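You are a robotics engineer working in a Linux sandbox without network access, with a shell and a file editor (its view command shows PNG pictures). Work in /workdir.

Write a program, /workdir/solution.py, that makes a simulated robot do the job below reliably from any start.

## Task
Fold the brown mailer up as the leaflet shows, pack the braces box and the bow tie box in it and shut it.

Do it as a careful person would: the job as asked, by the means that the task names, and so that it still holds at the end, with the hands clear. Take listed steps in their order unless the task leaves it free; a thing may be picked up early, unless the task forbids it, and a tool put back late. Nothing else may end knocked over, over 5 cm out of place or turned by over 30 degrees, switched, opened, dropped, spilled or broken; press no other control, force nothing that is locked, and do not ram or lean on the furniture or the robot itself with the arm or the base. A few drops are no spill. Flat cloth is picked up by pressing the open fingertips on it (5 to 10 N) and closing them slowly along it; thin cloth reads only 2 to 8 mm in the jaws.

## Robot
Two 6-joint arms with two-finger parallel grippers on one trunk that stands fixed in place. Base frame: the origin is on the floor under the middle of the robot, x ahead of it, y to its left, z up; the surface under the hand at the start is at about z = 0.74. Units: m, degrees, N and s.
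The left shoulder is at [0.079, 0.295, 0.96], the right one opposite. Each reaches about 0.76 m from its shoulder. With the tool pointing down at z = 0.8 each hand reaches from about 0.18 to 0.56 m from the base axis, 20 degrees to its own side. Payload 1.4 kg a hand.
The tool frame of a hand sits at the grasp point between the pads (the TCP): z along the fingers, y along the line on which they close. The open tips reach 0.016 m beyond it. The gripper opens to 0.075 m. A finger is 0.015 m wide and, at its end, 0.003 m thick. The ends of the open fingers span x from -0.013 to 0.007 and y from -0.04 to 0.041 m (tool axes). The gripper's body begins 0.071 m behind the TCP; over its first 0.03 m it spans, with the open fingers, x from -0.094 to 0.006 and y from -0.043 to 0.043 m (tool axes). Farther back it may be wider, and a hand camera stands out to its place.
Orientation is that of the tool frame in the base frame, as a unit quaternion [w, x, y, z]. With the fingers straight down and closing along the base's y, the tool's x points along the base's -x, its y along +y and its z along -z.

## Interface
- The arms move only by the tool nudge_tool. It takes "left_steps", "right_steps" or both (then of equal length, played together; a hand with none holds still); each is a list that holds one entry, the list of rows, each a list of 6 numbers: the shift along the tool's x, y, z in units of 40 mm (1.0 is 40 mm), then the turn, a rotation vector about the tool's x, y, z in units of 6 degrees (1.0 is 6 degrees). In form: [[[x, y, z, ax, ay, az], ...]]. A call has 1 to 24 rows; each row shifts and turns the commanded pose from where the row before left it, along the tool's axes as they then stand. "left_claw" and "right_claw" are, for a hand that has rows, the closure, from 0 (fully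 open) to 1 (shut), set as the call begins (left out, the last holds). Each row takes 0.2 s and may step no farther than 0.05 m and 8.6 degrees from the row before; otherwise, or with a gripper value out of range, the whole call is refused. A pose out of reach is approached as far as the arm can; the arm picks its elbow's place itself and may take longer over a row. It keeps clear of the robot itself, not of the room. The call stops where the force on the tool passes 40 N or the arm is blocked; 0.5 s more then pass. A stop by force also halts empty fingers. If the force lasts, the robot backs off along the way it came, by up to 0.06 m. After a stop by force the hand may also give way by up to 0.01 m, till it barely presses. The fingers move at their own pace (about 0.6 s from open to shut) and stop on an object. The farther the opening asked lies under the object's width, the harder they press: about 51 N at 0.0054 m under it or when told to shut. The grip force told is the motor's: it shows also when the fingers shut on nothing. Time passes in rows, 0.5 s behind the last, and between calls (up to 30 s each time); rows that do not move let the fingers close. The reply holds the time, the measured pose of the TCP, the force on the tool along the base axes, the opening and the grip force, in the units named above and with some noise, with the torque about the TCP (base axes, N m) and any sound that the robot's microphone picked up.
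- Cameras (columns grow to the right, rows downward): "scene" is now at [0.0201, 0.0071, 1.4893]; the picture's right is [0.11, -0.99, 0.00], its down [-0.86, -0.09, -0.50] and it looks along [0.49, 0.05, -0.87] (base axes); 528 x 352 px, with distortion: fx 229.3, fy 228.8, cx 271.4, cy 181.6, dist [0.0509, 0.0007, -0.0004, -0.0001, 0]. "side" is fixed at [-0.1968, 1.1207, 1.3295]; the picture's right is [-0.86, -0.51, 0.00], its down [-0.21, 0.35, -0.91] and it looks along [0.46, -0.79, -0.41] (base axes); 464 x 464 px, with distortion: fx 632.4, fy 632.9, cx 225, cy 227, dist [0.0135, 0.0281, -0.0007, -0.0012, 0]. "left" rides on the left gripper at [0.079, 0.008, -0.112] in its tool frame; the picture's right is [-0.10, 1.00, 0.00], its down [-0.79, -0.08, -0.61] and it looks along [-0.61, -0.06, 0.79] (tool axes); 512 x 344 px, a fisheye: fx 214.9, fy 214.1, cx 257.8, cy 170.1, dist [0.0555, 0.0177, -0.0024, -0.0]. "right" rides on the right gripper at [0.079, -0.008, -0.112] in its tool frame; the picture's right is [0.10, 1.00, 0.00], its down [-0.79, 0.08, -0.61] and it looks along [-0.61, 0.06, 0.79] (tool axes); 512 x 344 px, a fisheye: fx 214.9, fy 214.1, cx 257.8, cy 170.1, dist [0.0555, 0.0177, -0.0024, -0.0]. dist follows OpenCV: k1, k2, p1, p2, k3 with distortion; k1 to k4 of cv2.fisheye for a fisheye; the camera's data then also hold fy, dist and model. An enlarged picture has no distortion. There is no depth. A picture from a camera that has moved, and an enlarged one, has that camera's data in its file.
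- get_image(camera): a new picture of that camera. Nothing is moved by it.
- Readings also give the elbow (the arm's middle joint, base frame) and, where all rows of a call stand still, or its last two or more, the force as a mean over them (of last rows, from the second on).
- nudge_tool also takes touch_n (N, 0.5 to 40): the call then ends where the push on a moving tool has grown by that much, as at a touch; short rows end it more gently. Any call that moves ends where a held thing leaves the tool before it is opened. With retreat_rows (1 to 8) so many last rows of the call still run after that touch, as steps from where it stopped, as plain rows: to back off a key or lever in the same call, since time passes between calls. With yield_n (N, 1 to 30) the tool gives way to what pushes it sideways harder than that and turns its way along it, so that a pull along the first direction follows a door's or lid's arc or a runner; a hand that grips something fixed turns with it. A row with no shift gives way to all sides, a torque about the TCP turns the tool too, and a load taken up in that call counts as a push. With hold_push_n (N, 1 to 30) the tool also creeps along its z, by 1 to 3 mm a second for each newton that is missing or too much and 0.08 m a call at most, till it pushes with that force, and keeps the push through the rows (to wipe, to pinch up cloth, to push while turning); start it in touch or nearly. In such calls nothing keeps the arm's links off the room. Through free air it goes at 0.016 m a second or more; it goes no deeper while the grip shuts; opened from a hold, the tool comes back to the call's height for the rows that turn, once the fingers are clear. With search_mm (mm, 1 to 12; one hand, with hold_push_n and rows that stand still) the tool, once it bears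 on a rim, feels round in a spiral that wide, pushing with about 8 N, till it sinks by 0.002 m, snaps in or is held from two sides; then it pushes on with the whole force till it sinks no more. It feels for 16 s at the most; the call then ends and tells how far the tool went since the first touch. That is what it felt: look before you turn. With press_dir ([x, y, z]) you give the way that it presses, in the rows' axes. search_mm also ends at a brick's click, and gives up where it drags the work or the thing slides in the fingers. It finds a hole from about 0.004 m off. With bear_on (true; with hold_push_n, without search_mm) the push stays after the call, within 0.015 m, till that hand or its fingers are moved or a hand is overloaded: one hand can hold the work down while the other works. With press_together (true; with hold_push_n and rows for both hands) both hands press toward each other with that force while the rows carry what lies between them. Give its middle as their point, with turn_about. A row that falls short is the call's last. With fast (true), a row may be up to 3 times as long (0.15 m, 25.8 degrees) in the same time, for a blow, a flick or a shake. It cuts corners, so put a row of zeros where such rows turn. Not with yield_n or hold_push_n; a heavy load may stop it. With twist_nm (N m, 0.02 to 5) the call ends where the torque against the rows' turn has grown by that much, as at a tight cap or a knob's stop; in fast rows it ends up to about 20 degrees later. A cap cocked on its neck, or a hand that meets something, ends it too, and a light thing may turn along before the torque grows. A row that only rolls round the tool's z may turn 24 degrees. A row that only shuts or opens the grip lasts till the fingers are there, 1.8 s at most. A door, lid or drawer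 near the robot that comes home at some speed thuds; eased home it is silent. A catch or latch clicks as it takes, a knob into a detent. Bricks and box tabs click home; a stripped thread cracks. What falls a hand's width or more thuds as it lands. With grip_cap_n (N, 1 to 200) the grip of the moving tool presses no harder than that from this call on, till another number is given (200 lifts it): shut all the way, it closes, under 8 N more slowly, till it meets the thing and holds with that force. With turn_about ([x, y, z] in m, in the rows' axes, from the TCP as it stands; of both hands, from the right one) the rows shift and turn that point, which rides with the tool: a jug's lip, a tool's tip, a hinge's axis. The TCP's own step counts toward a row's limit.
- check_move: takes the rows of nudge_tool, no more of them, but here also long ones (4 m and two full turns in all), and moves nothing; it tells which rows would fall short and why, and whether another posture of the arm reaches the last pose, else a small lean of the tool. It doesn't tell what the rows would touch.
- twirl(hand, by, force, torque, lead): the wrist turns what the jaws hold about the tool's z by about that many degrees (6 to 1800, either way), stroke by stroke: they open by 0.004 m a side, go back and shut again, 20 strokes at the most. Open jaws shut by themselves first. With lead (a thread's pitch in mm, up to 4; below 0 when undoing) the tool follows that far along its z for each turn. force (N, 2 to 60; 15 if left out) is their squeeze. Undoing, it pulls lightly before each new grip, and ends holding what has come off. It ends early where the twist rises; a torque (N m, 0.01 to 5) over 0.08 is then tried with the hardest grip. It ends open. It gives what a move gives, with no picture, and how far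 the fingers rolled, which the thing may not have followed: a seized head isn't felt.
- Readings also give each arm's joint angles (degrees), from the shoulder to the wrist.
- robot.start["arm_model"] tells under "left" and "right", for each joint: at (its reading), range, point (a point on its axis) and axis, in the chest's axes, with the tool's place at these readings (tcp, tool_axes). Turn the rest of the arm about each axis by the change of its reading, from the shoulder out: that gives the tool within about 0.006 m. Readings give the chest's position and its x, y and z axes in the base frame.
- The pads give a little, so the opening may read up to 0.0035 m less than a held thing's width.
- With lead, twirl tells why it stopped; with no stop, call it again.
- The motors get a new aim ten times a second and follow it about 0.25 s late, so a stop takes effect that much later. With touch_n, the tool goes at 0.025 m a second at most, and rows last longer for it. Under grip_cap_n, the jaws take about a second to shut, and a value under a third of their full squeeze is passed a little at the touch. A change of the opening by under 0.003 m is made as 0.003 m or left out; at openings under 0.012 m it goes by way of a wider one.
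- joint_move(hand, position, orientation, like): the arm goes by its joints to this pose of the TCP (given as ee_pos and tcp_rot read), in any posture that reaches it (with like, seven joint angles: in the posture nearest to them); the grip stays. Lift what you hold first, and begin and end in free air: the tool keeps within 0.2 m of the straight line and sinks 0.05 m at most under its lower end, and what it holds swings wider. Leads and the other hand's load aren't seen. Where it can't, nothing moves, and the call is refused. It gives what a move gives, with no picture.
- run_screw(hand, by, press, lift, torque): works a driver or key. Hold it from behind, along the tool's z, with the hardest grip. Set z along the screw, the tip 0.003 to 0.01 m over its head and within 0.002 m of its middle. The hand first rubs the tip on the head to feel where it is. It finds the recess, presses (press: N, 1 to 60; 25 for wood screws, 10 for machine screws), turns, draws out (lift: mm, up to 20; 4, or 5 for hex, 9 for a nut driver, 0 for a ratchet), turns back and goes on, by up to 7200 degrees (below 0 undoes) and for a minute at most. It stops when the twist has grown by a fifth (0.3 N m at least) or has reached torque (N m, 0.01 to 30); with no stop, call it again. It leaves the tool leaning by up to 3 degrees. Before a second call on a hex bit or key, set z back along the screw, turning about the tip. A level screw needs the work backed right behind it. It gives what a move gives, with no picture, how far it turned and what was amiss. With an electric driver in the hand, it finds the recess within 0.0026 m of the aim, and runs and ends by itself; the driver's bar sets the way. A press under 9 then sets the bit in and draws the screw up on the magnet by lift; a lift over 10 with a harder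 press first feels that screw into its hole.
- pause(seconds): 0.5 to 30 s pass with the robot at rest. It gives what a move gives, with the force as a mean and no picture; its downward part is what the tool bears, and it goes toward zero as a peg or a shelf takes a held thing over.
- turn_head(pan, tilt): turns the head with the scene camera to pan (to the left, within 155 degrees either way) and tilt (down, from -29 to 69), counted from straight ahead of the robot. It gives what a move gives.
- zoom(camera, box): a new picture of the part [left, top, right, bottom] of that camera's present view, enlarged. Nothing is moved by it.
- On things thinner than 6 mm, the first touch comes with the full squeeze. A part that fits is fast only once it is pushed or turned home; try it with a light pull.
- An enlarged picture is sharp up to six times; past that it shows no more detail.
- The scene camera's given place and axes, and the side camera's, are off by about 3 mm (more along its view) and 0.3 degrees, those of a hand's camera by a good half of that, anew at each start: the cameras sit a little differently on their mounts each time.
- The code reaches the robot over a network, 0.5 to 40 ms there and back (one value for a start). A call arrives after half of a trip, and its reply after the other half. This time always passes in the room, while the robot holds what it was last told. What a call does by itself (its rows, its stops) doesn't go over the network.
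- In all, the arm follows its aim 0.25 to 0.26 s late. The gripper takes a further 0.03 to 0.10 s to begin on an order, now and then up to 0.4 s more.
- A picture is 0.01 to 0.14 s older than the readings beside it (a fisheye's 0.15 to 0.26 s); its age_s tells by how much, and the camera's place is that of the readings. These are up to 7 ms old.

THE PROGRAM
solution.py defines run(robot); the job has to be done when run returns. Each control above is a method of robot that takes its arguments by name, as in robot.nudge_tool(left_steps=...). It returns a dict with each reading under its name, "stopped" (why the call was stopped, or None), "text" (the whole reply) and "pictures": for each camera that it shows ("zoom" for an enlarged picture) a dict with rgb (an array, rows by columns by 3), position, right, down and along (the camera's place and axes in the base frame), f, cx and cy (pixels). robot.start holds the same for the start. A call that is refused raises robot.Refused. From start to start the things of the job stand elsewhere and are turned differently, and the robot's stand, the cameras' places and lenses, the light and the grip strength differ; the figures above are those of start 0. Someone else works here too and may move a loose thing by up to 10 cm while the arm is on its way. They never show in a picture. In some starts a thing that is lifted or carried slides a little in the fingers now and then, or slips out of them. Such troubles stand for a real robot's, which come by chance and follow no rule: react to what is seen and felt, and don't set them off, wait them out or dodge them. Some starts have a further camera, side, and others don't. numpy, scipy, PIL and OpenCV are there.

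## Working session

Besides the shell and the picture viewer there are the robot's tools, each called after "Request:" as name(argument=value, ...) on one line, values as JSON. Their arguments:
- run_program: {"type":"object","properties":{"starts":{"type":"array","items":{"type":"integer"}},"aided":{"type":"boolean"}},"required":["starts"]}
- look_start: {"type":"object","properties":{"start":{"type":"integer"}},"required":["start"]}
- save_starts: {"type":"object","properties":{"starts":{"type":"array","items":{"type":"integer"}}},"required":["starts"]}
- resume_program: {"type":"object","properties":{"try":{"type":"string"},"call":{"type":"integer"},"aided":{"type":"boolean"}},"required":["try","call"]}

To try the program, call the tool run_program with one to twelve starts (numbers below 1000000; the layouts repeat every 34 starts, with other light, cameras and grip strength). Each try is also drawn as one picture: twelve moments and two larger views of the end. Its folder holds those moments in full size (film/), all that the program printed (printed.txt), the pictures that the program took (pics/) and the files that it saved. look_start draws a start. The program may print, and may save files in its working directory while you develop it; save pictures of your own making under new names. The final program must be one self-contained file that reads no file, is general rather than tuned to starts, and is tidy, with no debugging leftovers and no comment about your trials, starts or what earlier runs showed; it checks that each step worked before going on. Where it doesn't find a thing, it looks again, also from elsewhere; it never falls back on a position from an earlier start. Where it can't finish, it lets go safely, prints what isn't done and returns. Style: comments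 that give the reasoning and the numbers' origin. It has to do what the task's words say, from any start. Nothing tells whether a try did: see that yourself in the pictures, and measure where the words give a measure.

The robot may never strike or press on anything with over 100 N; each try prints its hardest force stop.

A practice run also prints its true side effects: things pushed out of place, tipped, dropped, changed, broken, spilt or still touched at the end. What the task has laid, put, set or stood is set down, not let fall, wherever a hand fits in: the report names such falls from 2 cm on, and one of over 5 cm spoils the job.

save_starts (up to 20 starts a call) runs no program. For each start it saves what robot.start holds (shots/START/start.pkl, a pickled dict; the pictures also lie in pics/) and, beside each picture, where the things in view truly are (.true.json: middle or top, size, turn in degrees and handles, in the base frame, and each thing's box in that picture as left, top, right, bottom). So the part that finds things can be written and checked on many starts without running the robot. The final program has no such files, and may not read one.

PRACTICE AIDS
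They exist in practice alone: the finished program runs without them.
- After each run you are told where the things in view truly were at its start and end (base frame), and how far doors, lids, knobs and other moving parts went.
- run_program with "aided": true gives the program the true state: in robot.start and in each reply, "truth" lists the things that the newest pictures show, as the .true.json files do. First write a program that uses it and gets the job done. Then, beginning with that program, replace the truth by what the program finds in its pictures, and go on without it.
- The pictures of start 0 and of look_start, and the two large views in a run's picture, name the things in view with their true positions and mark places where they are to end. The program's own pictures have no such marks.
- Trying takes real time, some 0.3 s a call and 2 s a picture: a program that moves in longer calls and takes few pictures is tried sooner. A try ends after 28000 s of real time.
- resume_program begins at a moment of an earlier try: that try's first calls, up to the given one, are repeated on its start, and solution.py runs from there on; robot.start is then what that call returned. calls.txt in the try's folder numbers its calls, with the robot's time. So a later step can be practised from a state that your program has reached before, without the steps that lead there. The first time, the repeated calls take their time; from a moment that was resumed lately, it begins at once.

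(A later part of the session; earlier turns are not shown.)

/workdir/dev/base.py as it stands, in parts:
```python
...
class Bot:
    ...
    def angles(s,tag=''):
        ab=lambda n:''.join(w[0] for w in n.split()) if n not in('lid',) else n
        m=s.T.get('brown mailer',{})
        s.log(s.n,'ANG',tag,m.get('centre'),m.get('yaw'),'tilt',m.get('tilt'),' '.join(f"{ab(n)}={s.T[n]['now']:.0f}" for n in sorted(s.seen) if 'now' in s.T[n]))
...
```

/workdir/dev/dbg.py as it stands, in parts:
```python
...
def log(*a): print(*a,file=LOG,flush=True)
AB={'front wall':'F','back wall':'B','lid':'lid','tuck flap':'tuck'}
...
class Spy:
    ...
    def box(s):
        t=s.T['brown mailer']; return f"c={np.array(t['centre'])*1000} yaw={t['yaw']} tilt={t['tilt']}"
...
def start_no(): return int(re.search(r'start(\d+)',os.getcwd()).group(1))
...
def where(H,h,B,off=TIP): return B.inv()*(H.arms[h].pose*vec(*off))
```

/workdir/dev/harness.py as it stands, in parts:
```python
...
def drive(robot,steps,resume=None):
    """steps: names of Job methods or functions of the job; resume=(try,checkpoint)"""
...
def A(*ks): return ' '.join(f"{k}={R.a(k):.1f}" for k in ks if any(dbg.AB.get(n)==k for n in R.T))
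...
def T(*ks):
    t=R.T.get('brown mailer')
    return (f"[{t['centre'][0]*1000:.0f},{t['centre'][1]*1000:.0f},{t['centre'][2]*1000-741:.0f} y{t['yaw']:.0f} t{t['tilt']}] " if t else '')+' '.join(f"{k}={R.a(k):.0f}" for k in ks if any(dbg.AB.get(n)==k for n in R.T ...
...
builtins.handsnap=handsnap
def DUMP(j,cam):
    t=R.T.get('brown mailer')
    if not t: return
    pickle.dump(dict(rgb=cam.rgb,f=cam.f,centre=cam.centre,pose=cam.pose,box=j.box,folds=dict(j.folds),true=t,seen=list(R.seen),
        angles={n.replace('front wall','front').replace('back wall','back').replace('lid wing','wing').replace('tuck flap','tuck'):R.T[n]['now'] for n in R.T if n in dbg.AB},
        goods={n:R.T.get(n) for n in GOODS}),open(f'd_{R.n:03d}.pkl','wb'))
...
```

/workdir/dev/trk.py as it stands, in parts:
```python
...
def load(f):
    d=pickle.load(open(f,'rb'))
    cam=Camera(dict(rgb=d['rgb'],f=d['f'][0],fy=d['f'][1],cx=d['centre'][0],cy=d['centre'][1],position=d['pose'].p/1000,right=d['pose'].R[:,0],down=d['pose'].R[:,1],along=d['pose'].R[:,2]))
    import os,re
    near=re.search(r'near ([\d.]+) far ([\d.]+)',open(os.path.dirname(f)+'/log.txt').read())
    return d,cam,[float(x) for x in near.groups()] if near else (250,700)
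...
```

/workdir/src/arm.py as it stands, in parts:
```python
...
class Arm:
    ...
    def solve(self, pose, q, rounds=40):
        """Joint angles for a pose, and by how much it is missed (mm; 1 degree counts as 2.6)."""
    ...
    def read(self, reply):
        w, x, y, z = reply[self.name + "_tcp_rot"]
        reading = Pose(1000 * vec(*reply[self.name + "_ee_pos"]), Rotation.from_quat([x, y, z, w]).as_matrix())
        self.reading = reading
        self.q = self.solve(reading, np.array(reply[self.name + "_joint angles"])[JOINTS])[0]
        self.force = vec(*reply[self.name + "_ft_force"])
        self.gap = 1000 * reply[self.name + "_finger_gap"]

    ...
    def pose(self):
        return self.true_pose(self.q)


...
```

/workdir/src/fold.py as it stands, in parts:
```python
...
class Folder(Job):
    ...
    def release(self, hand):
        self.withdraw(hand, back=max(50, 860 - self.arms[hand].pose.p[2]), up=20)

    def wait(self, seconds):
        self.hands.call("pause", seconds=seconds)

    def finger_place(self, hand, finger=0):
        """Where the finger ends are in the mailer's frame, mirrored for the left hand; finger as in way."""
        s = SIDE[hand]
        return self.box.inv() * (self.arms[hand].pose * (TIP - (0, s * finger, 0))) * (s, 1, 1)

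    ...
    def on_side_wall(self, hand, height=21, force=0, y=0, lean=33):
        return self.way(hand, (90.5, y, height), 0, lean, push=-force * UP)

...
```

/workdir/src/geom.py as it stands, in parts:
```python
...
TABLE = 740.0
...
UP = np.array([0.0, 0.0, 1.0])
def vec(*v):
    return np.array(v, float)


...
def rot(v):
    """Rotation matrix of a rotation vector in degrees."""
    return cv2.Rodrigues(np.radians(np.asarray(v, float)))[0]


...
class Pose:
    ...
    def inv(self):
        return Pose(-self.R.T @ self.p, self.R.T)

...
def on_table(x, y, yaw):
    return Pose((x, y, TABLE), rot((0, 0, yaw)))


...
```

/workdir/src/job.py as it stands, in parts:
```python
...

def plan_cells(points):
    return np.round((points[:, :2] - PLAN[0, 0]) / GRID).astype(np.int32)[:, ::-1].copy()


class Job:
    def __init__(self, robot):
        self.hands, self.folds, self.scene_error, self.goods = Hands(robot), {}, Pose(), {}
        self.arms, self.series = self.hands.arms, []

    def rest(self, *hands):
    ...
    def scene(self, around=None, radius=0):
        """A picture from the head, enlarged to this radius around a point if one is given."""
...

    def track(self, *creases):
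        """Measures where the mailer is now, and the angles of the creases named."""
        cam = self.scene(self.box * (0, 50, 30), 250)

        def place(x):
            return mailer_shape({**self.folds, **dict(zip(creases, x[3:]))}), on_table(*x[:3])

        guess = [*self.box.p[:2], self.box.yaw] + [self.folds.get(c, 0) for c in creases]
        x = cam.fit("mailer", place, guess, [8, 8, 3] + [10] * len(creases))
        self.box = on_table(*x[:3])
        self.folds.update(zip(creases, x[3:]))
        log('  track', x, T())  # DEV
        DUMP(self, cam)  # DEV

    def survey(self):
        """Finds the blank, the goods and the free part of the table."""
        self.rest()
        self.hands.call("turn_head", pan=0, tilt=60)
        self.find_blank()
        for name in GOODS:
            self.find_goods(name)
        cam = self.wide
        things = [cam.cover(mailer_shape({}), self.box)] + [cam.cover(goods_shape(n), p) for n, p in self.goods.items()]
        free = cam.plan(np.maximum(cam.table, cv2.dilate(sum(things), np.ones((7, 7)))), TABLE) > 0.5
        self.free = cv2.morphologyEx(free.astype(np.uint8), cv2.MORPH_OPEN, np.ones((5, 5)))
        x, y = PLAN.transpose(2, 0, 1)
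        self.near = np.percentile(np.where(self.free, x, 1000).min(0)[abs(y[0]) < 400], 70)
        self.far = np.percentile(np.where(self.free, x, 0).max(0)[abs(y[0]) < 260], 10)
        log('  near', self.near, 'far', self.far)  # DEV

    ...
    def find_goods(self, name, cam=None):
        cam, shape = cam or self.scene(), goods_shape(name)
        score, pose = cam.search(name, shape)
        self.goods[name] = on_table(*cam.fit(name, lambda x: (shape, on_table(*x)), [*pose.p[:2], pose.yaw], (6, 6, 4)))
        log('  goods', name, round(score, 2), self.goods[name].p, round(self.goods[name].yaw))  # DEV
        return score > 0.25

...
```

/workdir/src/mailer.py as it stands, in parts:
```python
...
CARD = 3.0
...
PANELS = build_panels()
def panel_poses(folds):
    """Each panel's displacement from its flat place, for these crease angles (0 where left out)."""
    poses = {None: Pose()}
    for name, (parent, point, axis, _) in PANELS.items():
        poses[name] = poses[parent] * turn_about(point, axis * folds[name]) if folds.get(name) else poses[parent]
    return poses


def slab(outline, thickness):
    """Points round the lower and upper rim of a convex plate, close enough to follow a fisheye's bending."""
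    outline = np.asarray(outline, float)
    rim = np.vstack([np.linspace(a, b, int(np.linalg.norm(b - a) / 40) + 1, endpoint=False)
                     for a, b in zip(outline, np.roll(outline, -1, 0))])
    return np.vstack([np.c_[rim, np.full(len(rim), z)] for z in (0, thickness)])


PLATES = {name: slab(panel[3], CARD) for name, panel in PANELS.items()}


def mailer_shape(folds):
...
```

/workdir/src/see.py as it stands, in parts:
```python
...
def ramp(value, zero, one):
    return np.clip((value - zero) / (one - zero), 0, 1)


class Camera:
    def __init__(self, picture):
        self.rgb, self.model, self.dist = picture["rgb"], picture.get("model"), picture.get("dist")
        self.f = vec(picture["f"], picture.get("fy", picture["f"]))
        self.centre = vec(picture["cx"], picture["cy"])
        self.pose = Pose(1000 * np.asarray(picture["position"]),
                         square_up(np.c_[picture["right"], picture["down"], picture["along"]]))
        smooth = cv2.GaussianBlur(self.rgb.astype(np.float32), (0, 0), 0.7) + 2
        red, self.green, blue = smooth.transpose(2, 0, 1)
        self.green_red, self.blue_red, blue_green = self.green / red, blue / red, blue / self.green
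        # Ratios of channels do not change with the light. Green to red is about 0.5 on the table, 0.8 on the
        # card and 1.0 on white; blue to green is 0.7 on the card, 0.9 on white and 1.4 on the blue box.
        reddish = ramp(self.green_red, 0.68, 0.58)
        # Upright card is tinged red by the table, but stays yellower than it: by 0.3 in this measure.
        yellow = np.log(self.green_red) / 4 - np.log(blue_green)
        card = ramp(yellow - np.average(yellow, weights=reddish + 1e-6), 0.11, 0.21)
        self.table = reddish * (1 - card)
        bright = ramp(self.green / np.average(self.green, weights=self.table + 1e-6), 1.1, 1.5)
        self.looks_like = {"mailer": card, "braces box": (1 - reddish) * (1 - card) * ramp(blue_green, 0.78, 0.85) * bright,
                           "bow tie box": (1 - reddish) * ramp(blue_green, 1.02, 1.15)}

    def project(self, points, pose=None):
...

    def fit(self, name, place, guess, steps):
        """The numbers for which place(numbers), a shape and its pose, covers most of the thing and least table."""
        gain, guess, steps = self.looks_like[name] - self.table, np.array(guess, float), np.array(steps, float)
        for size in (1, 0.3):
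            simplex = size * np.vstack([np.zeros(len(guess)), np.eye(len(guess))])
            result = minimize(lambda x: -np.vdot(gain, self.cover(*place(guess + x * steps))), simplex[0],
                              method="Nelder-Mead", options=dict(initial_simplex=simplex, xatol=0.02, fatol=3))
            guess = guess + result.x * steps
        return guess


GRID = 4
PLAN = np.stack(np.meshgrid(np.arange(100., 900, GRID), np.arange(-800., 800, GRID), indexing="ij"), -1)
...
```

```bash
cd /workdir; python3 - <<'E'
s=open('src/see.py').read()
a=s.index("    def fit(self, name"); b=s.index("GRID = 4")
s=s[:a]+'''    def fit(self, name, shape, guess):
        """The place near the guess at which a shape covers most of the thing's colour and least table."""
        gain, x = self.looks_like[name] - self.table, vec(*guess.p[:2], guess.yaw)
        for size in (1, 0.3):
            x = descend(lambda x: -np.vdot(gain, self.cover(shape, on_table(*x))), x, size * vec(6, 6, 4))
        return on_table(*x)


def descend(cost, x, steps):
    simplex = np.vstack([np.zeros(len(x)), np.eye(len(x))])
    return x + steps * minimize(lambda y: cost(x + steps * y), simplex[0], method="Nelder-Mead",
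                                options=dict(initial_simplex=simplex, xatol=0.04, fatol=5)).x


class MailerFit:
    """Rates how well a folded mailer explains an enlarged, and so undistorted, picture from the head.

    The outline should enclose the card's colour, each panel should be evenly lit, and the cut edges, which show
    the dashes of the corrugation, should be busy.
    """

    def __init__(self, cam, near, far):
        rows, columns = cam.green.shape
        self.cam = cam
        self.u = np.float32((np.arange(columns) - cam.centre[0]) / cam.f[0])
        self.v = np.float32((np.arange(rows) - cam.centre[1]) / cam.f[1])[:, None]
        ray = cam.pose.R @ np.stack(np.broadcast_arrays(self.u, self.v, 1), 1)
        x = cam.pose.p[0] + ray[:, 0] * (TABLE - cam.pose.p[2]) / ray[:, 2]
        clear = (x > near) & (x < far)
        # Paper and the room's floor are bluer than card by 0.2 or more in this measure. What else is brown beyond
        # the table's edge or on the leaflet counts half.
        card, blue = cam.looks_like["mailer"], np.log(cam.blue_red / cam.green_red)
        own = np.percentile(blue[card * (1 + clear) >= np.percentile(card * (1 + clear), 95)], 30)
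        self.gain = card * ramp(blue - own, 0.2, 0.12) * (1 + clear) - 1.5
        light = np.log(cam.rgb.astype(np.float32).sum(2) + 24)
        self.shade = blur(light, 0.6)
        self.busy = ramp(blur(abs(self.shade - blur(light, 2)), 1), 0.03, 0.1)

    def faces(self, folds, pose):
        """What each pixel shows: 0 for no card, 1 for a cut edge, and from 2 on the panels."""
        cam, poses = self.cam, panel_poses(folds)
        nearness, faces = np.zeros(cam.green.shape, np.float32), np.zeros(cam.green.shape, np.uint8)
        for number, (name, corners) in enumerate(CORNERS.items(), 2):
            frame = cam.pose.inv() * pose * poses[name]
            points, normal = frame * corners, frame.R[:, 2]
            uv = cam.centre + cam.f * points[:, :2] / points[:, 2:]
            (left, top), (right, bottom) = np.clip([uv.min(0), uv.max(0) + 2], 0, faces.shape[::-1]).astype(int)
            if left == right or top == bottom:
                continue
            window, uv = np.s_[top:bottom, left:right], np.int32(16 * (uv - (left, top)))
            face = np.s_[len(uv) // 2:] if normal @ points[0] < 0 else np.s_[:len(uv) // 2]
            mask = np.zeros_like(faces[window])
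            cv2.fillConvexPoly(mask, cv2.convexHull(uv), 1, shift=4)
            cv2.fillConvexPoly(mask, uv[face], number, shift=4)
            # Over a plane, the inverse of the depth is linear in the picture's coordinates.
            a, b, c = np.float32(normal / (normal @ points[face][0]))
            w = np.clip(a * self.u[left:right] + (b * self.v[top:bottom] + c), *np.float32(np.sort(1 / points[:, 2])[[0, -1]]))
            nearest = (w > nearness[window]) & (mask > 0)
            np.copyto(nearness[window], w, where=nearest)
            np.copyto(faces[window], mask, where=nearest)
        return faces

    def cost(self, folds, pose):
        faces = self.faces(folds, pose).ravel()
        seen = np.flatnonzero(faces)
        face, shade = faces[seen].astype(int), self.shade.ravel()[seen]
        off = (shade - (np.bincount(face, shade) / np.bincount(face).clip(1))[face]) / 0.2
        return -np.sum(self.gain.ravel()[seen] + np.where(face == 1, self.busy.ravel()[seen], 1 / (1 + off * off)))

    def shifted(self, folds, pose):
        """The pose slid to where its outline fits best, up to 100 px away."""
        cover = np.float32(self.faces(folds, pose) > 0)
        score = cv2.matchTemplate(np.pad(np.float32(self.gain + 0.5), 100), cover, cv2.TM_CCORR)
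        row, column = np.unravel_index(score.argmax(), score.shape)
        per_mm = self.cam.project(pose.p + np.eye(3)[:2]) - self.cam.project(pose.p)
        return pose.shifted((*np.linalg.solve(per_mm.T, (column - 100, row - 100)), 0))

    def measure(self, folds, pose, ranges):
        """The mailer's pose and crease angles; those in ranges are sought between the two angles given there."""
        creases = list(ranges)
        start = vec(*pose.p[:2], pose.yaw, *[folds.get(c, 0) for c in creases])

        def cost(x):
            # A slight pull toward what is expected settles whatever the picture leaves open.
            return self.cost({**folds, **dict(zip(creases, x[3:]))}, on_table(*x[:3])) + 2 * abs(x - start).sum()

        poses = [pose] + [self.shifted(folds, pose * Pose(R=rot(turn * UP))) for turn in (0, -12, 12, -24, 24)]
        x = min((np.r_[p.p[:2], p.yaw, start[3:]] for p in poses), key=cost)
        x[:3] = descend(lambda place: cost(np.r_[place, x[3:]]), x[:3], vec(6, 6, 2))
        for size in (1, 0.5):
            for i, crease in enumerate(creases, 3):
                x = min([x] + [np.r_[x[:i], a, x[i + 1:]] for a in range(*ranges[crease], 5)], key=cost)
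            x = descend(cost, x, size * vec(3, 3, 1, *[5] * len(creases)))
        return on_table(*x[:3]), dict(zip(creases, x[3:]))


'''+s[b:]
s=s.replace('''class Camera:''','''def blur(image, width):
    return cv2.GaussianBlur(image, (0, 0), width)


class Camera:''').replace("cv2.GaussianBlur(self.rgb.astype(np.float32), (0, 0), 0.7)","blur(self.rgb.astype(np.float32), 0.7)")
open('src/see.py','w').write(s)
s=open('src/mailer.py').read()
s=s.replace('''PLATES = {name: slab(panel[3], CARD) for name, panel in PANELS.items()}
''','''PLATES = {name: slab(panel[3], CARD) for name, panel in PANELS.items()}
CORNERS = {name: np.array([(x, y, z) for z in (0, CARD) for x, y in panel[3]]) for name, panel in PANELS.items()}
''')
open('src/mailer.py','w').write(s)
s=open('src/job.py').read()
a=s.index("    def track(self"); b=s.index("    def survey")
s=s[:a]+'''    def track(self, *creases):
        """Measures where the mailer is now, and the angles of the creases named."""
        cam = self.scene(self.box * (0, 50, 30), 250)
        ranges = {c: next(r for name, r in CREASE_RANGES.items() if c.endswith(name)) for c in creases}
        self.box, angles = MailerFit(cam, self.near, self.far).measure(self.folds, self.box, ranges)
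        self.folds.update(angles)
        DUMP(self, cam, angles)  # DEV

'''+s[b:]
s=s.replace("on_table(*cam.fit(name, lambda x: (shape, on_table(*x)), [*pose.p[:2], pose.yaw], (6, 6, 4)))","cam.fit(name, shape, pose)")
s=s.replace('''self.arms, self.series = self.hands.arms, []''','''self.arms, self.series = self.hands.arms, []
        self.near, self.far = 300, 620  # the free part of the table, until it has been measured''')
s=s.replace('''def plan_cells''','''CREASE_RANGES = {"front": (0, 110), "back": (0, 110), "lid": (-70, 100), "tuck": (-10, 110), "ear": (-60, 110),
                 "wing": (-20, 120), "outer wall": (0, 100), "wall top": (0, 100), "inner wall": (0, 110)}


def plan_cells''').replace(''')]


CREASE''',''')]
CREASE''')
open('src/job.py','w').write(s)
s=open('dev/harness.py').read()
s=s.replace('''def DUMP(j,cam):
    t=R.T.get('brown mailer')
    if not t: return
''','''def DUMP(j,cam,angles={}):
    t=R.T.get('brown mailer')
    ab={n.replace('front wall','front').replace('back wall','back').replace('lid wing','wing').replace('tuck flap','tuck'):(n,k) for n,k in dbg.AB.items()}
    log('  track',np.r_[j.box.p[:2],j.box.yaw],T(),' '.join(f"{ab[c][1]}={a:.0f}"+(f"/{R.T[ab[c][0]]['now']:.0f}" if ab[c][0] in R.T else '') for c,a in angles.items()))
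    if not t: return
''')
open('dev/harness.py','w').write(s)
E
cat > dev/trk4.py <<'E'
from trk import *
for f in sorted(glob.glob('runs/08[03]*/d_*.pkl')):
    d,cam,near=load(f); t=d['true']; A=d['angles']
    if A.get('front',0)>5: continue
    t0=time.time(); p,_=MailerFit(cam,*(near if 'd_00' not in f else (300,620))).measure({},d['box'].shifted((40,-50,0))*Pose(R=rot(15*UP)),{}); o=d['box'].inv()*p
    print(f[5:-4],o.p[:2],round(o.yaw,1),round(time.time()-t0,1),end=' | ')
E
python3 dev/trk4.py | sed 's/start//g; s/08[03]_//g'
```

```text
1/d_005 [ 0.9 -0.3] 0.0 0.5 | 1/d_059 [ 1.  -0.3] -0.0 0.5 | 1/d_071 [ 0.1 -0.2] 0.0 0.4 | 1/d_081 [0.1 0.3] -0.1 0.5 | 1/d_090 [0.3 0.5] 0.0 0.5 | 1/d_142 [0.3 0.4] 0.0 0.5 | 19/d_005 [ 3.1 -1.1] 0.1 0.6 | 19/d_059 [ 2.7 -1. ] 0.1 0.5 | 19/d_096 [ 0.1 -0.2] -0.1 0.5 | 2/d_005 [-0.1  0.2] -0.1 0.5 | 2/d_059 [-0.   0.2] -0.1 0.4 | 2/d_084 [-0.1  1.4] 0.1 0.4 | 2/d_136 [0.  1.2] 0.1 0.4 | 29/d_005 [ 1.  -0.5] 0.0 0.5 | 29/d_059 [ 0.9 -0.5] -0.1 0.4 | 29/d_084 [ 1.4 -0.3] 0.3 0.4 | 29/d_094 [0.7 0.6] 0.1 0.4 | 29/d_103 [0.6 0.8] 0.1 0.3 | 29/d_112 [0.1 1.1] -0.0 0.4 | 29/d_121 [0.5 0.8] 0.1 0.4 | 29/d_130 [0.2 1.2] 0.0 0.4 | 29/d_139 [0.7 1. ] 0.1 0.4 | 29/d_148 [0.2 1. ] 0.1 0.4 | 29/d_157 [-0.   0.7] 0.1 0.4 | 29/d_166 [0.1 1. ] 0.0 0.4 | 29/d_175 [0.4 1.2] 0.0 0.3 | 29/d_184 [0.6 1. ] 0.2 0.4 | 29/d_193 [0. 1.] -0.0 0.3 | 29/d_245 [0.3 0.9] 0.0 0.4 | 3/d_005 [-0.2  0.4] 0.1 0.4 | 3/d_059 [-0.4  0.3] 0.0 0.5 | 3/d_097 [-0.1 -0. ] -0.0 0.5 | 3/d_106 [0.1 0.2] -0.0 0.4 | 3/d_158 [-0.   0.1] -0.0 0.5 | 3/d_230 [-0.3  5.3] 1.3 0.4 | 3/d_242 [-2.  5.] 1.2 0.5 | 3/d_255 [-3.1  5.3] 1.3 0.4 | 3/d_268 [-3.   5.5] 1.4 0.5 | 3/d_283 [-3.8  5.1] 1.0 0.4 | 9/d_005 [ 3.1 -1.2] 0.0 0.6 | 9/d_059 [ 1.9 -0.5] 0.0 0.5 | 9/d_096 [ 0.6 -0.1] 0.0 0.7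 | 1/d_005 [ 0.7 -0.5] 0.0 0.5 | 1/d_059 [ 1.  -0.3] 0.0 0.5 | 1/d_071 [0.9 0. ] 0.2 0.4 | 1/d_081 [-0.3  0.4] -0.1 0.5 | 1/d_090 [-0.6  0.4] -0.1 0.4 | 1/d_142 [-0.5  0.5] -0.1 0.4 | 19/d_005 [ 3.1 -1.1] 0.1 0.5 | 19/d_059 [ 2.2 -1. ] 0.2 0.4 | 19/d_096 [0.7 0.1] -0.0 0.5 | 19/d_106 [-0.2  0.4] -0.1 0.5 | 19/d_116 [0.4 0.9] -0.1 0.4 | 19/d_125 [0.3 0.5] 0.0 0.4 | 19/d_134 [-0.2  0. ] -0.1 0.4 | 19/d_186 [ 0.1 -0.1] -0.1 0.4 | 29/d_005 [ 1.2 -0.3] 0.0 0.5 | 29/d_059 [ 1.  -0.7] 0.0 0.5 | 29/d_084 [ 1.1 -0.1] 0.2 0.4 | 29/d_094 [0.8 1.1] 0.1 0.4 | 29/d_103 [-0.  1.] -0.1 0.4 | 29/d_112 [0.2 0.7] 0.1 0.4 | 29/d_121 [-0.   0.9] 0.0 0.4 | 29/d_130 [0.5 1.1] 0.1 0.4 | 29/d_182 [0.4 1. ] 0.1 0.4 | 3/d_005 [-0.5  0.2] 0.1 0.5 | 3/d_059 [-0.3  0.3] 0.0 0.5 | 3/d_097 [-0.1  0.2] -0.1 0.4 | 3/d_149 [-0.1 -0.1] -0.0 0.5 | 9/d_005 [ 3. -1.] 0.4 0.5 | 9/d_059 [ 1.6 -0.5] 0.1 0.5 | 9/d_096 [0.4 0.1] 0.0 0.4 | 9/d_105 [ 0.1 -0.1] 0.1 0.4 | 9/d_115 [-0.  0.] 0.1 0.5 | 9/d_124 [0.4 0. ] 0.1 0.4 | 9/d_176 [0.1 0.1] 0.1 0.4 | 
```

```bash
cd /workdir; cat > solution.py <<'E'
import sys; sys.path.insert(0,'/workdir/dev')
from harness import *
def lk(j,hand):
    self=j; k=[hand[0]+k for k in 'oti']; arm=j.arms[hand]; c0=j.hands.clicks
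    def L(s): log('  ',s,round(arm.gap,1),j.finger_place(hand),arm.force,A(*k),round(sum(R.a(x) for x in k),1),T('F','B'),j.hands.clicks-c0)
    for gap, y, lean in ((25, 5, 38), (20, 15, 44), (16, 25, 50)):
        self.go(hand, self.way(hand, (96 - gap / 2, y, 26), 0, lean), gap=gap, step=6); L(gap)
    for z in (22,18,14,10,6):
        self.go(hand, self.on_side_wall(hand, z, 0, 28, 50), step=3); L(f'z{z}')
    for gap in (10.3,14,10.8,14,9.8,0,14):
        self.go(hand, arm.aim, gap=gap); L(f'g{gap}')
def run(robot):
    n=start_no()
    drive(robot,[('raise_side','right'),('roll_side','right'),(lk,'right')],resume=(f'083_start{n}','fold_ears_back'))
E
```

```text
(no output)
```

Request:
resume_program(try="083_start3", call=329, aided=true)

```text
start 3: the program ran to its end; ended at 585 s after 43 calls; force stops 2, the hardest at 40 N; side effects: wj mailer is still touched; wj mailer right roll is still touched; picture: runs/084_start3/film.png
truly, at the start (base frame, m): brown mailer middle [0.405, 0.004, 0.741], turned -142.0 degrees; braces box middle [0.326, -0.359, 0.749], turned 177.0 degrees; brown mailer inside top [0.408, 0.001, 0.743], turned -142.0 degrees; bow tie box middle [0.437, 0.364, 0.749], turned 86.0 degrees; brown mailer front wall middle [0.352, 0.072, 0.741], turned to 0.0 degrees (shut 90.0, open 0.0); brown mailer right front ear middle [0.262, 0.001, 0.741], turned to -0.0 degrees (shut 90.0, open 0.0); brown mailer left front ear middle [0.443, 0.142, 0.741], turned to -0.0 degrees (shut 90.0, open 0.0); brown mailer right wall top middle [0.281, -0.093, 0.741], turned to 0.0 degrees (shut 90.0, open 0.0); brown mailer right back ear middle [0.367, -0.134, 0.741], turned to 0.0 degrees (shut 90.0, open 0.0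); brown mailer right inner wall middle [0.255, -0.114, 0.741], turned to 0.0 degrees (shut 90.0, open 0.0); brown mailer right outer wall middle [0.307, -0.072, 0.741], turned to -0.0 degrees (shut 90.0, open 0.0); brown mailer left outer wall middle [0.503, 0.08, 0.741], turned to -0.0 degrees (shut 90.0, open 0.0); brown mailer right lid wing middle [0.429, -0.197, 0.741], turned to 0.0 degrees (shut 90.0, open 0.0); brown mailer left wall top middle [0.53, 0.101, 0.741], turned to 0.0 degrees (shut 90.0, open 0.0); brown mailer back wall middle [0.459, -0.065, 0.741], turned to -0.0 degrees (shut 90.0, open 0.0); brown mailer left inner wall middle [0.556, 0.122, 0.741], turned to 0.0 degrees (shut 90.0, open 0.0)
truly, at the end (base frame, m): brown mailer middle [0.392, 0.012, 0.741], turned -83.0 degrees; braces box middle [0.323, -0.375, 0.749], turned -179.0 degrees; brown mailer inside top [0.396, 0.013, 0.743], turned -83.0 degrees; bow tie box middle [0.434, 0.372, 0.749], turned 1.0 degrees; brown mailer right outer wall middle [0.403, -0.081, 0.772], turned to 89.8 degrees (shut 90.0, open 0.0); brown mailer right inner wall middle [0.402, -0.074, 0.775], turned to 108.8 degrees (shut 90.0, open 0.0); brown mailer right front ear middle [0.368, -0.081, 0.773], turned to 89.5 degrees (shut 90.0, open 0.0); brown mailer right back ear middle [0.435, -0.074, 0.772], turned to 89.5 degrees (shut 90.0, open 0.0); brown mailer right wall top middle [0.402, -0.077, 0.804], turned to 69.6 degrees (shut 90.0, open 0.0); brown mailer back wall middle [0.45, 0.019, 0.772], turned to 86.8 degrees (shut 90.0, open 0.0); brown mailer left back ear middle [0.414, 0.109, 0.772], turned to 81.6 degrees (shut 90.0, open 0.0); brown mailer left front ear middle [0.347, 0.1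, 0.773], turned to 84.8 degrees (shut 90.0, open 0.0); brown mailer front wall middle [0.333, 0.005, 0.772], turned to 84.3 degrees (shut 90.0, open 0.0); brown mailer left outer wall middle [0.378, 0.135, 0.742], turned to 0.6 degrees (shut 90.0, open 0.0); brown mailer right lid wing middle [0.466, -0.085, 0.858], turned to 0.1 degrees (shut 90.0, open 0.0); brown mailer lid middle [0.454, 0.019, 0.857], turned to 0.4 degrees (shut 90.0, open 0.0)
truly, parts that move: brown mailer front wall turns from 90 (shut) to 0 (open) degrees: 0 at the start, 0 to 141.6 on the way, 84.3 at the end; brown mailer right front ear turns from 90 (shut) to 0 (open) degrees: -0 at the start, -14 to 149.8 on the way, 89.5 at the end; brown mailer left front ear turns from 90 (shut) to 0 (open) degrees: -0 at the start, -6.9 to 144.4 on the way, 84.8 at the end; brown mailer right wall top turns from 90 (shut) to 0 (open) degrees: 0 at the start, 0 to 98.9 on the way, 69.6 at the end; brown mailer right back ear turns from 90 (shut) to 0 (open) degrees: 0 at the start, -57.7 to 142 on the way, 89.5 at the end; brown mailer right inner wall turns from 90 (shut) to 0 (open) degrees: 0 at the start, -2.4 to 110.3 on the way, 108.8 at the end; brown mailer right outer wall turns from 90 (shut) to 0 (open) degrees: -0 at the start, -0.4 to 90.5 on the way, 89.8 at the end; brown mailer left outer wall turns from 90 (shut) to 0 (open) degrees: -0 at the start, -0 to 3.2 on the way, 0.6 at the end
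```

```bash
cd /workdir; dev/L
```

```text
  hold [34.  20.4 -3.9] [-3.7  2.9 25.2]
   >> 338 stopped in row 1 (left hand): the force on the tool passed its limit a []
  pinched 2.0 [380,9,0 y-90 t0] ro=6 rt=29 ri=1 lo=0 lt=0 li=0
  raised [381,8,1 y-89 t0] ro=77 rt=18 ri=-2 rfe=88 rbe=88 F=84 B=89
  let go [381,8,0 y-89 t0] ro=41 rt=25 ri=0 rfe=88 rbe=84 F=84 B=89
== raise_side_right call 345 t 552
  rolled [381,8,0 y-89 t0] ro=90 rt=99 ri=58 rfe=90 rbe=90 F=86 B=88
== roll_side_right call 353 t 565
   25 24.6 [84.1  1.7 25.1] [-0.1  2.5  0.4] ro=90.3 rt=98.8 ri=59.6 248.7 [381,8,0 y-89 t0] F=86 B=88 0
   20 21.0 [87.4  5.7 23.8] [-8.7 -2.9 14.5] ro=90.3 rt=86.7 ri=76.6 253.6 [382,8,0 y-89 t0] F=85 B=88 0
   16 15.2 [90.3 16.2 22.9] [-4.8  0.6  5.3] ro=89.9 rt=72.3 ri=99.8 262.0 [383,8,0 y-86 t0] F=85 B=88 0
   z22 15.2 [90.7 21.4 20.8] [-8.3  0.   8.3] ro=89.3 rt=72.6 ri=100.3 262.2 [385,8,0 y-85 t0] F=85 B=88 0
   z18 15.5 [90.  23.8 18.6] [-8.3 -1.6 10.9] ro=89.4 rt=72.6 ri=100.4 262.4 [385,8,0 y-85 t0] F=85 B=88 0
   z14 15.4 [89.7 25.9 16.6] [-7.7 -2.3 10.5] ro=89.5 rt=72.3 ri=100.7 262.5 [385,8,0 y-85 t0] F=85 B=88 0
   z10 15.5 [89.3 27.1 14.9] [-10.1  -2.3  19.2] ro=89.8 rt=71.8 ri=101.3 262.9 [385,9,0 y-84 t0] F=85 B=88 0
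   z6 15.6 [88.8 28.6 14. ] [-15.   -6.1  29.3] ro=90.1 rt=71.4 ri=101.7 263.2 [386,9,0 y-84 t0] F=85 B=88 0
   >> 364 stopped in row 1 (left hand): the force on the tool passed its limit a []
   g10.3 11.6 [89.  30.5 12.7] [-16.1  -5.5  32.4] ro=90.3 rt=69.2 ri=108.3 267.8 [388,11,0 y-84 t0] F=84 B=88 0
   g14 14.9 [88.7 33.3 14.5] [-13.3  -4.4  24.4] ro=89.8 rt=69.8 ri=107.7 267.3 [389,11,0 y-83 t0] F=84 B=88 0
   g10.8 11.8 [87.9 33.3 14.7] [-14.7  -5.4  20.9] ro=90.5 rt=68.9 ri=108.7 268.1 [390,11,0 y-83 t0] F=84 B=88 0
   g14 14.9 [87.5 33.4 14.7] [-8.6 -1.7 20.3] ro=89.7 rt=69.7 ri=108.0 267.4 [390,11,0 y-83 t0] F=84 B=88 0
   g9.8 11.8 [87.6 33.7 14.7] [-14.3  -8.   18.7] ro=90.5 rt=68.9 ri=108.8 268.2 [391,12,0 y-83 t0] F=84 B=88 0
   g0 9.1 [87.7 33.8 14.9] [-10.6  -4.2  17.8] ro=90.4 rt=69.8 ri=110.3 270.5 [392,12,0 y-84 t0] F=84 B=87 0
   g14 14.3 [87.7 34.  13.7] [-10.3  -3.1  19.6] ro=89.8 rt=69.6 ri=108.8 268.2 [392,12,0 y-83 t0] F=84 B=87 0
== lk_right call 372 t 585
```

```bash
cd /workdir; cat > solution.py <<'E'
import sys; sys.path.insert(0,'/workdir/dev')
from harness import *
def lk(j,hand):
    self=j; k=[hand[0]+k for k in 'oti']; arm=j.arms[hand]; c0=j.hands.clicks
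    def L(s): log('  ',s,round(arm.gap,1),j.finger_place(hand),arm.force,A(*k),round(sum(R.a(x) for x in k),1),T('F','B'),j.hands.clicks-c0)
    def W(gap,z=26,f=0): return self.way(hand, (96 - gap / 2, 25, z), 0, 50, push=-f*UP)
    self.go(hand,W(26),gap=26,step=6); L('lean')
    self.release('left'); L('rel')
    for gap in (21,16,12):
        self.go(hand, W(gap), gap=gap, step=6); L(gap)
    for cap in (8,14,5):
        self.go(hand,W(12,22),gap=0,grip_cap_n=cap); self.wait(1); L(f'cap{cap}')
        for f in (4,10,16,22):
            self.go(hand, W(12,12,f), step=3); L(f'f{f}')
        self.go(hand, W(12,12,22), gap=14); L('open')
        if j.hands.clicks>c0+1: break
        self.go(hand, W(12,22), step=5); L('up')
def run(robot):
    n=start_no()
    drive(robot,[(lk,'right')],resume=(f'084_start{n}','roll_side_right'))
E
```

```text
(no output)
```

Request:
resume_program(try="084_start3", call=353, aided=true)

```text
start 3: the program ran to its end; ended at 583 s after 14 calls; force stops 2, the hardest at 40 N; side effects: wj mailer front is still touched; wj mailer right side is still touched; picture: runs/085_start3/film.png
truly, at the start (base frame, m): brown mailer middle [0.405, 0.004, 0.741], turned -142.0 degrees; braces box middle [0.326, -0.359, 0.749], turned 177.0 degrees; brown mailer inside top [0.408, 0.001, 0.743], turned -142.0 degrees; bow tie box middle [0.437, 0.364, 0.749], turned 86.0 degrees; brown mailer front wall middle [0.352, 0.072, 0.741], turned to 0.0 degrees (shut 90.0, open 0.0); brown mailer right front ear middle [0.262, 0.001, 0.741], turned to -0.0 degrees (shut 90.0, open 0.0); brown mailer left front ear middle [0.443, 0.142, 0.741], turned to -0.0 degrees (shut 90.0, open 0.0); brown mailer right wall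 top middle [0.281, -0.093, 0.741], turned to 0.0 degrees (shut 90.0, open 0.0); brown mailer right back ear middle [0.367, -0.134, 0.741], turned to 0.0 degrees (shut 90.0, open 0.0); brown mailer right inner wall middle [0.255, -0.114, 0.741], turned to 0.0 degrees (shut 90.0, open 0.0); brown mailer right outer wall middle [0.307, -0.072, 0.741], turned to -0.0 degrees (shut 90.0, open 0.0); brown mailer left outer wall middle [0.503, 0.08, 0.741], turned to -0.0 degrees (shut 90.0, open 0.0); brown mailer right lid wing middle [0.429, -0.197, 0.741], turned to 0.0 degrees (shut 90.0, open 0.0); brown mailer left wall top middle [0.53, 0.101, 0.741], turned to 0.0 degrees (shut 90.0, open 0.0); brown mailer back wall middle [0.459, -0.065, 0.741], turned to -0.0 degrees (shut 90.0, open 0.0); brown mailer left inner wall middle [0.556, 0.122, 0.741], turned to 0.0 degrees (shut 90.0, open 0.0)
truly, at the end (base frame, m): brown mailer middle [0.4, 0.011, 0.741], turned -92.0 degrees; braces box middle [0.323, -0.375, 0.749], turned -179.0 degrees; brown mailer inside top [0.404, 0.01, 0.743], turned -92.0 degrees; bow tie box middle [0.434, 0.372, 0.749], turned 1.0 degrees; brown mailer right outer wall middle [0.398, -0.083, 0.772], turned to 89.6 degrees (shut 90.0, open 0.0); brown mailer right inner wall middle [0.398, -0.076, 0.774], turned to 97.8 degrees (shut 90.0, open 0.0); brown mailer right front ear middle [0.365, -0.079, 0.772], turned to 89.5 degrees (shut 90.0, open 0.0); brown mailer right wall top middle [0.398, -0.08, 0.803], turned to 81.5 degrees (shut 90.0, open 0.0); brown mailer right back ear middle [0.43, -0.08, 0.771], turned to 89.5 degrees (shut 90.0, open 0.0); brown mailer front wall middle [0.342, 0.012, 0.772], turned to 87.1 degrees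 (shut 90.0, open 0.0); brown mailer back wall middle [0.458, 0.009, 0.772], turned to 88.1 degrees (shut 90.0, open 0.0); brown mailer right lid wing middle [0.458, -0.096, 0.858], turned to 0.1 degrees (shut 90.0, open 0.0); brown mailer lid middle [0.461, 0.009, 0.857], turned to -0.3 degrees (shut 90.0, open 0.0); brown mailer left front ear middle [0.37, 0.104, 0.772], turned to 84.5 degrees (shut 90.0, open 0.0); brown mailer left back ear middle [0.436, 0.103, 0.771], turned to 81.3 degrees (shut 90.0, open 0.0); brown mailer tuck flap middle [0.464, 0.009, 0.939], turned to -0.0 degrees (shut 90.0, open 0.0)
truly, parts that move: brown mailer front wall turns from 90 (shut) to 0 (open) degrees: 0 at the start, 0 to 87.1 on the way, 87.1 at the end; brown mailer right front ear turns from 90 (shut) to 0 (open) degrees: -0 at the start, -0 to 90.2 on the way, 89.5 at the end; brown mailer left front ear turns from 90 (shut) to 0 (open) degrees: -0 at the start, -0 to 84.9 on the way, 84.5 at the end; brown mailer right wall top turns from 90 (shut) to 0 (open) degrees: 0 at the start, 0 to 98.9 on the way, 81.5 at the end; brown mailer right back ear turns from 90 (shut) to 0 (open) degrees: 0 at the start, 0 to 90 on the way, 89.5 at the end; brown mailer right inner wall turns from 90 (shut) to 0 (open) degrees: 0 at the start, -2.4 to 109.4 on the way, 97.8 at the end; brown mailer right outer wall turns from 90 (shut) to 0 (open) degrees: -0 at the start, -0 to 90.4 on the way, 89.6 at the end; brown mailer left outer wall turns from 90 (shut) to 0 (open) degrees: -0 at the start, -0 to 0.7 on the way, 0.7 at the end
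```

```bash
cd /workdir; dev/L
```

```text
   lean 24.9 [86.1 15.  21.5] [-4.  -0.5  4.4] ro=89.3 rt=97.6 ri=63.0 249.9 [383,8,0 y-88 t0] F=86 B=88 0
   ~~ 355 nudge_tool [5. 3. 2.] 0.0 release:19/withdraw:155
   rel 24.5 [82.3 19.9 24.7] [-0.7 -0.6  1.2] ro=89.0 rt=97.7 ri=62.6 249.3 [388,11,2 y-88 t1] F=86 B=88 0
   ~~ 357 nudge_tool [ 8.  8. -2.] -1.0 
   21 21.5 [81.6 23.7 27.3] [-0.4 -0.8  1.1] ro=89.2 rt=75.3 ri=95.8 260.3 [396,19,0 y-89 t0] F=86 B=88 0
   ~~ 358 nudge_tool [ 1. -5.  1.] 0.0 
   16 15.0 [83.8 24.7 27.8] [ 1.   0.9 -0.8] ro=89.2 rt=75.5 ri=95.4 260.1 [397,14,1 y-89 t0] F=86 B=88 0
   12 11.7 [87.1 25.8 27.3] [-1.  -1.1  1.1] ro=89.7 rt=69.7 ri=106.8 266.2 [398,13,0 y-89 t0] F=85 B=88 0
   cap8 8.9 [87.9 25.9 23.1] [-1.4 -0.3  1.7] ro=89.9 rt=70.8 ri=109.2 269.9 [398,13,1 y-89 t1] F=85 B=87 0
   ~~ 363 nudge_tool [7. 1. 1.] -1.0 
   f4 8.9 [86.7 30.9 20.3] [-6.2 -1.3 16.8] ro=89.9 rt=71.5 ri=108.6 270.0 [405,14,2 y-90 t1] F=85 B=87 0
   f10 8.9 [87.4 29.6 17.9] [-5.9 -0.2 20. ] ro=89.9 rt=72.2 ri=107.9 270.0 [406,14,1 y-90 t1] F=85 B=87 0
   f16 9.0 [88.  27.6 15.3] [-5.8 -0.5 22.3] ro=89.7 rt=77.3 ri=103.0 270.0 [406,14,2 y-90 t1] F=85 B=87 0
   >> 366  ['heard: click, click']
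   f22 9.0 [88.8 24.7 12.6] [ 0.7  2.3 22.1] ro=89.7 rt=80.2 ri=100.1 270.0 [406,14,2 y-90 t1] F=85 B=87 2
   ~~ 367 nudge_tool [-6. -3. -2.] -2.0 
   >> 367 stopped in row 1 (right hand): the force on the tool passed its limit  []
STOPPED lk_right stopped in row 1 (right hand): the force on the tool passed its limit at 40 N (the readings are from after the stop); the commanded pose is now the measured one ['lk:15', 'go:159']
```

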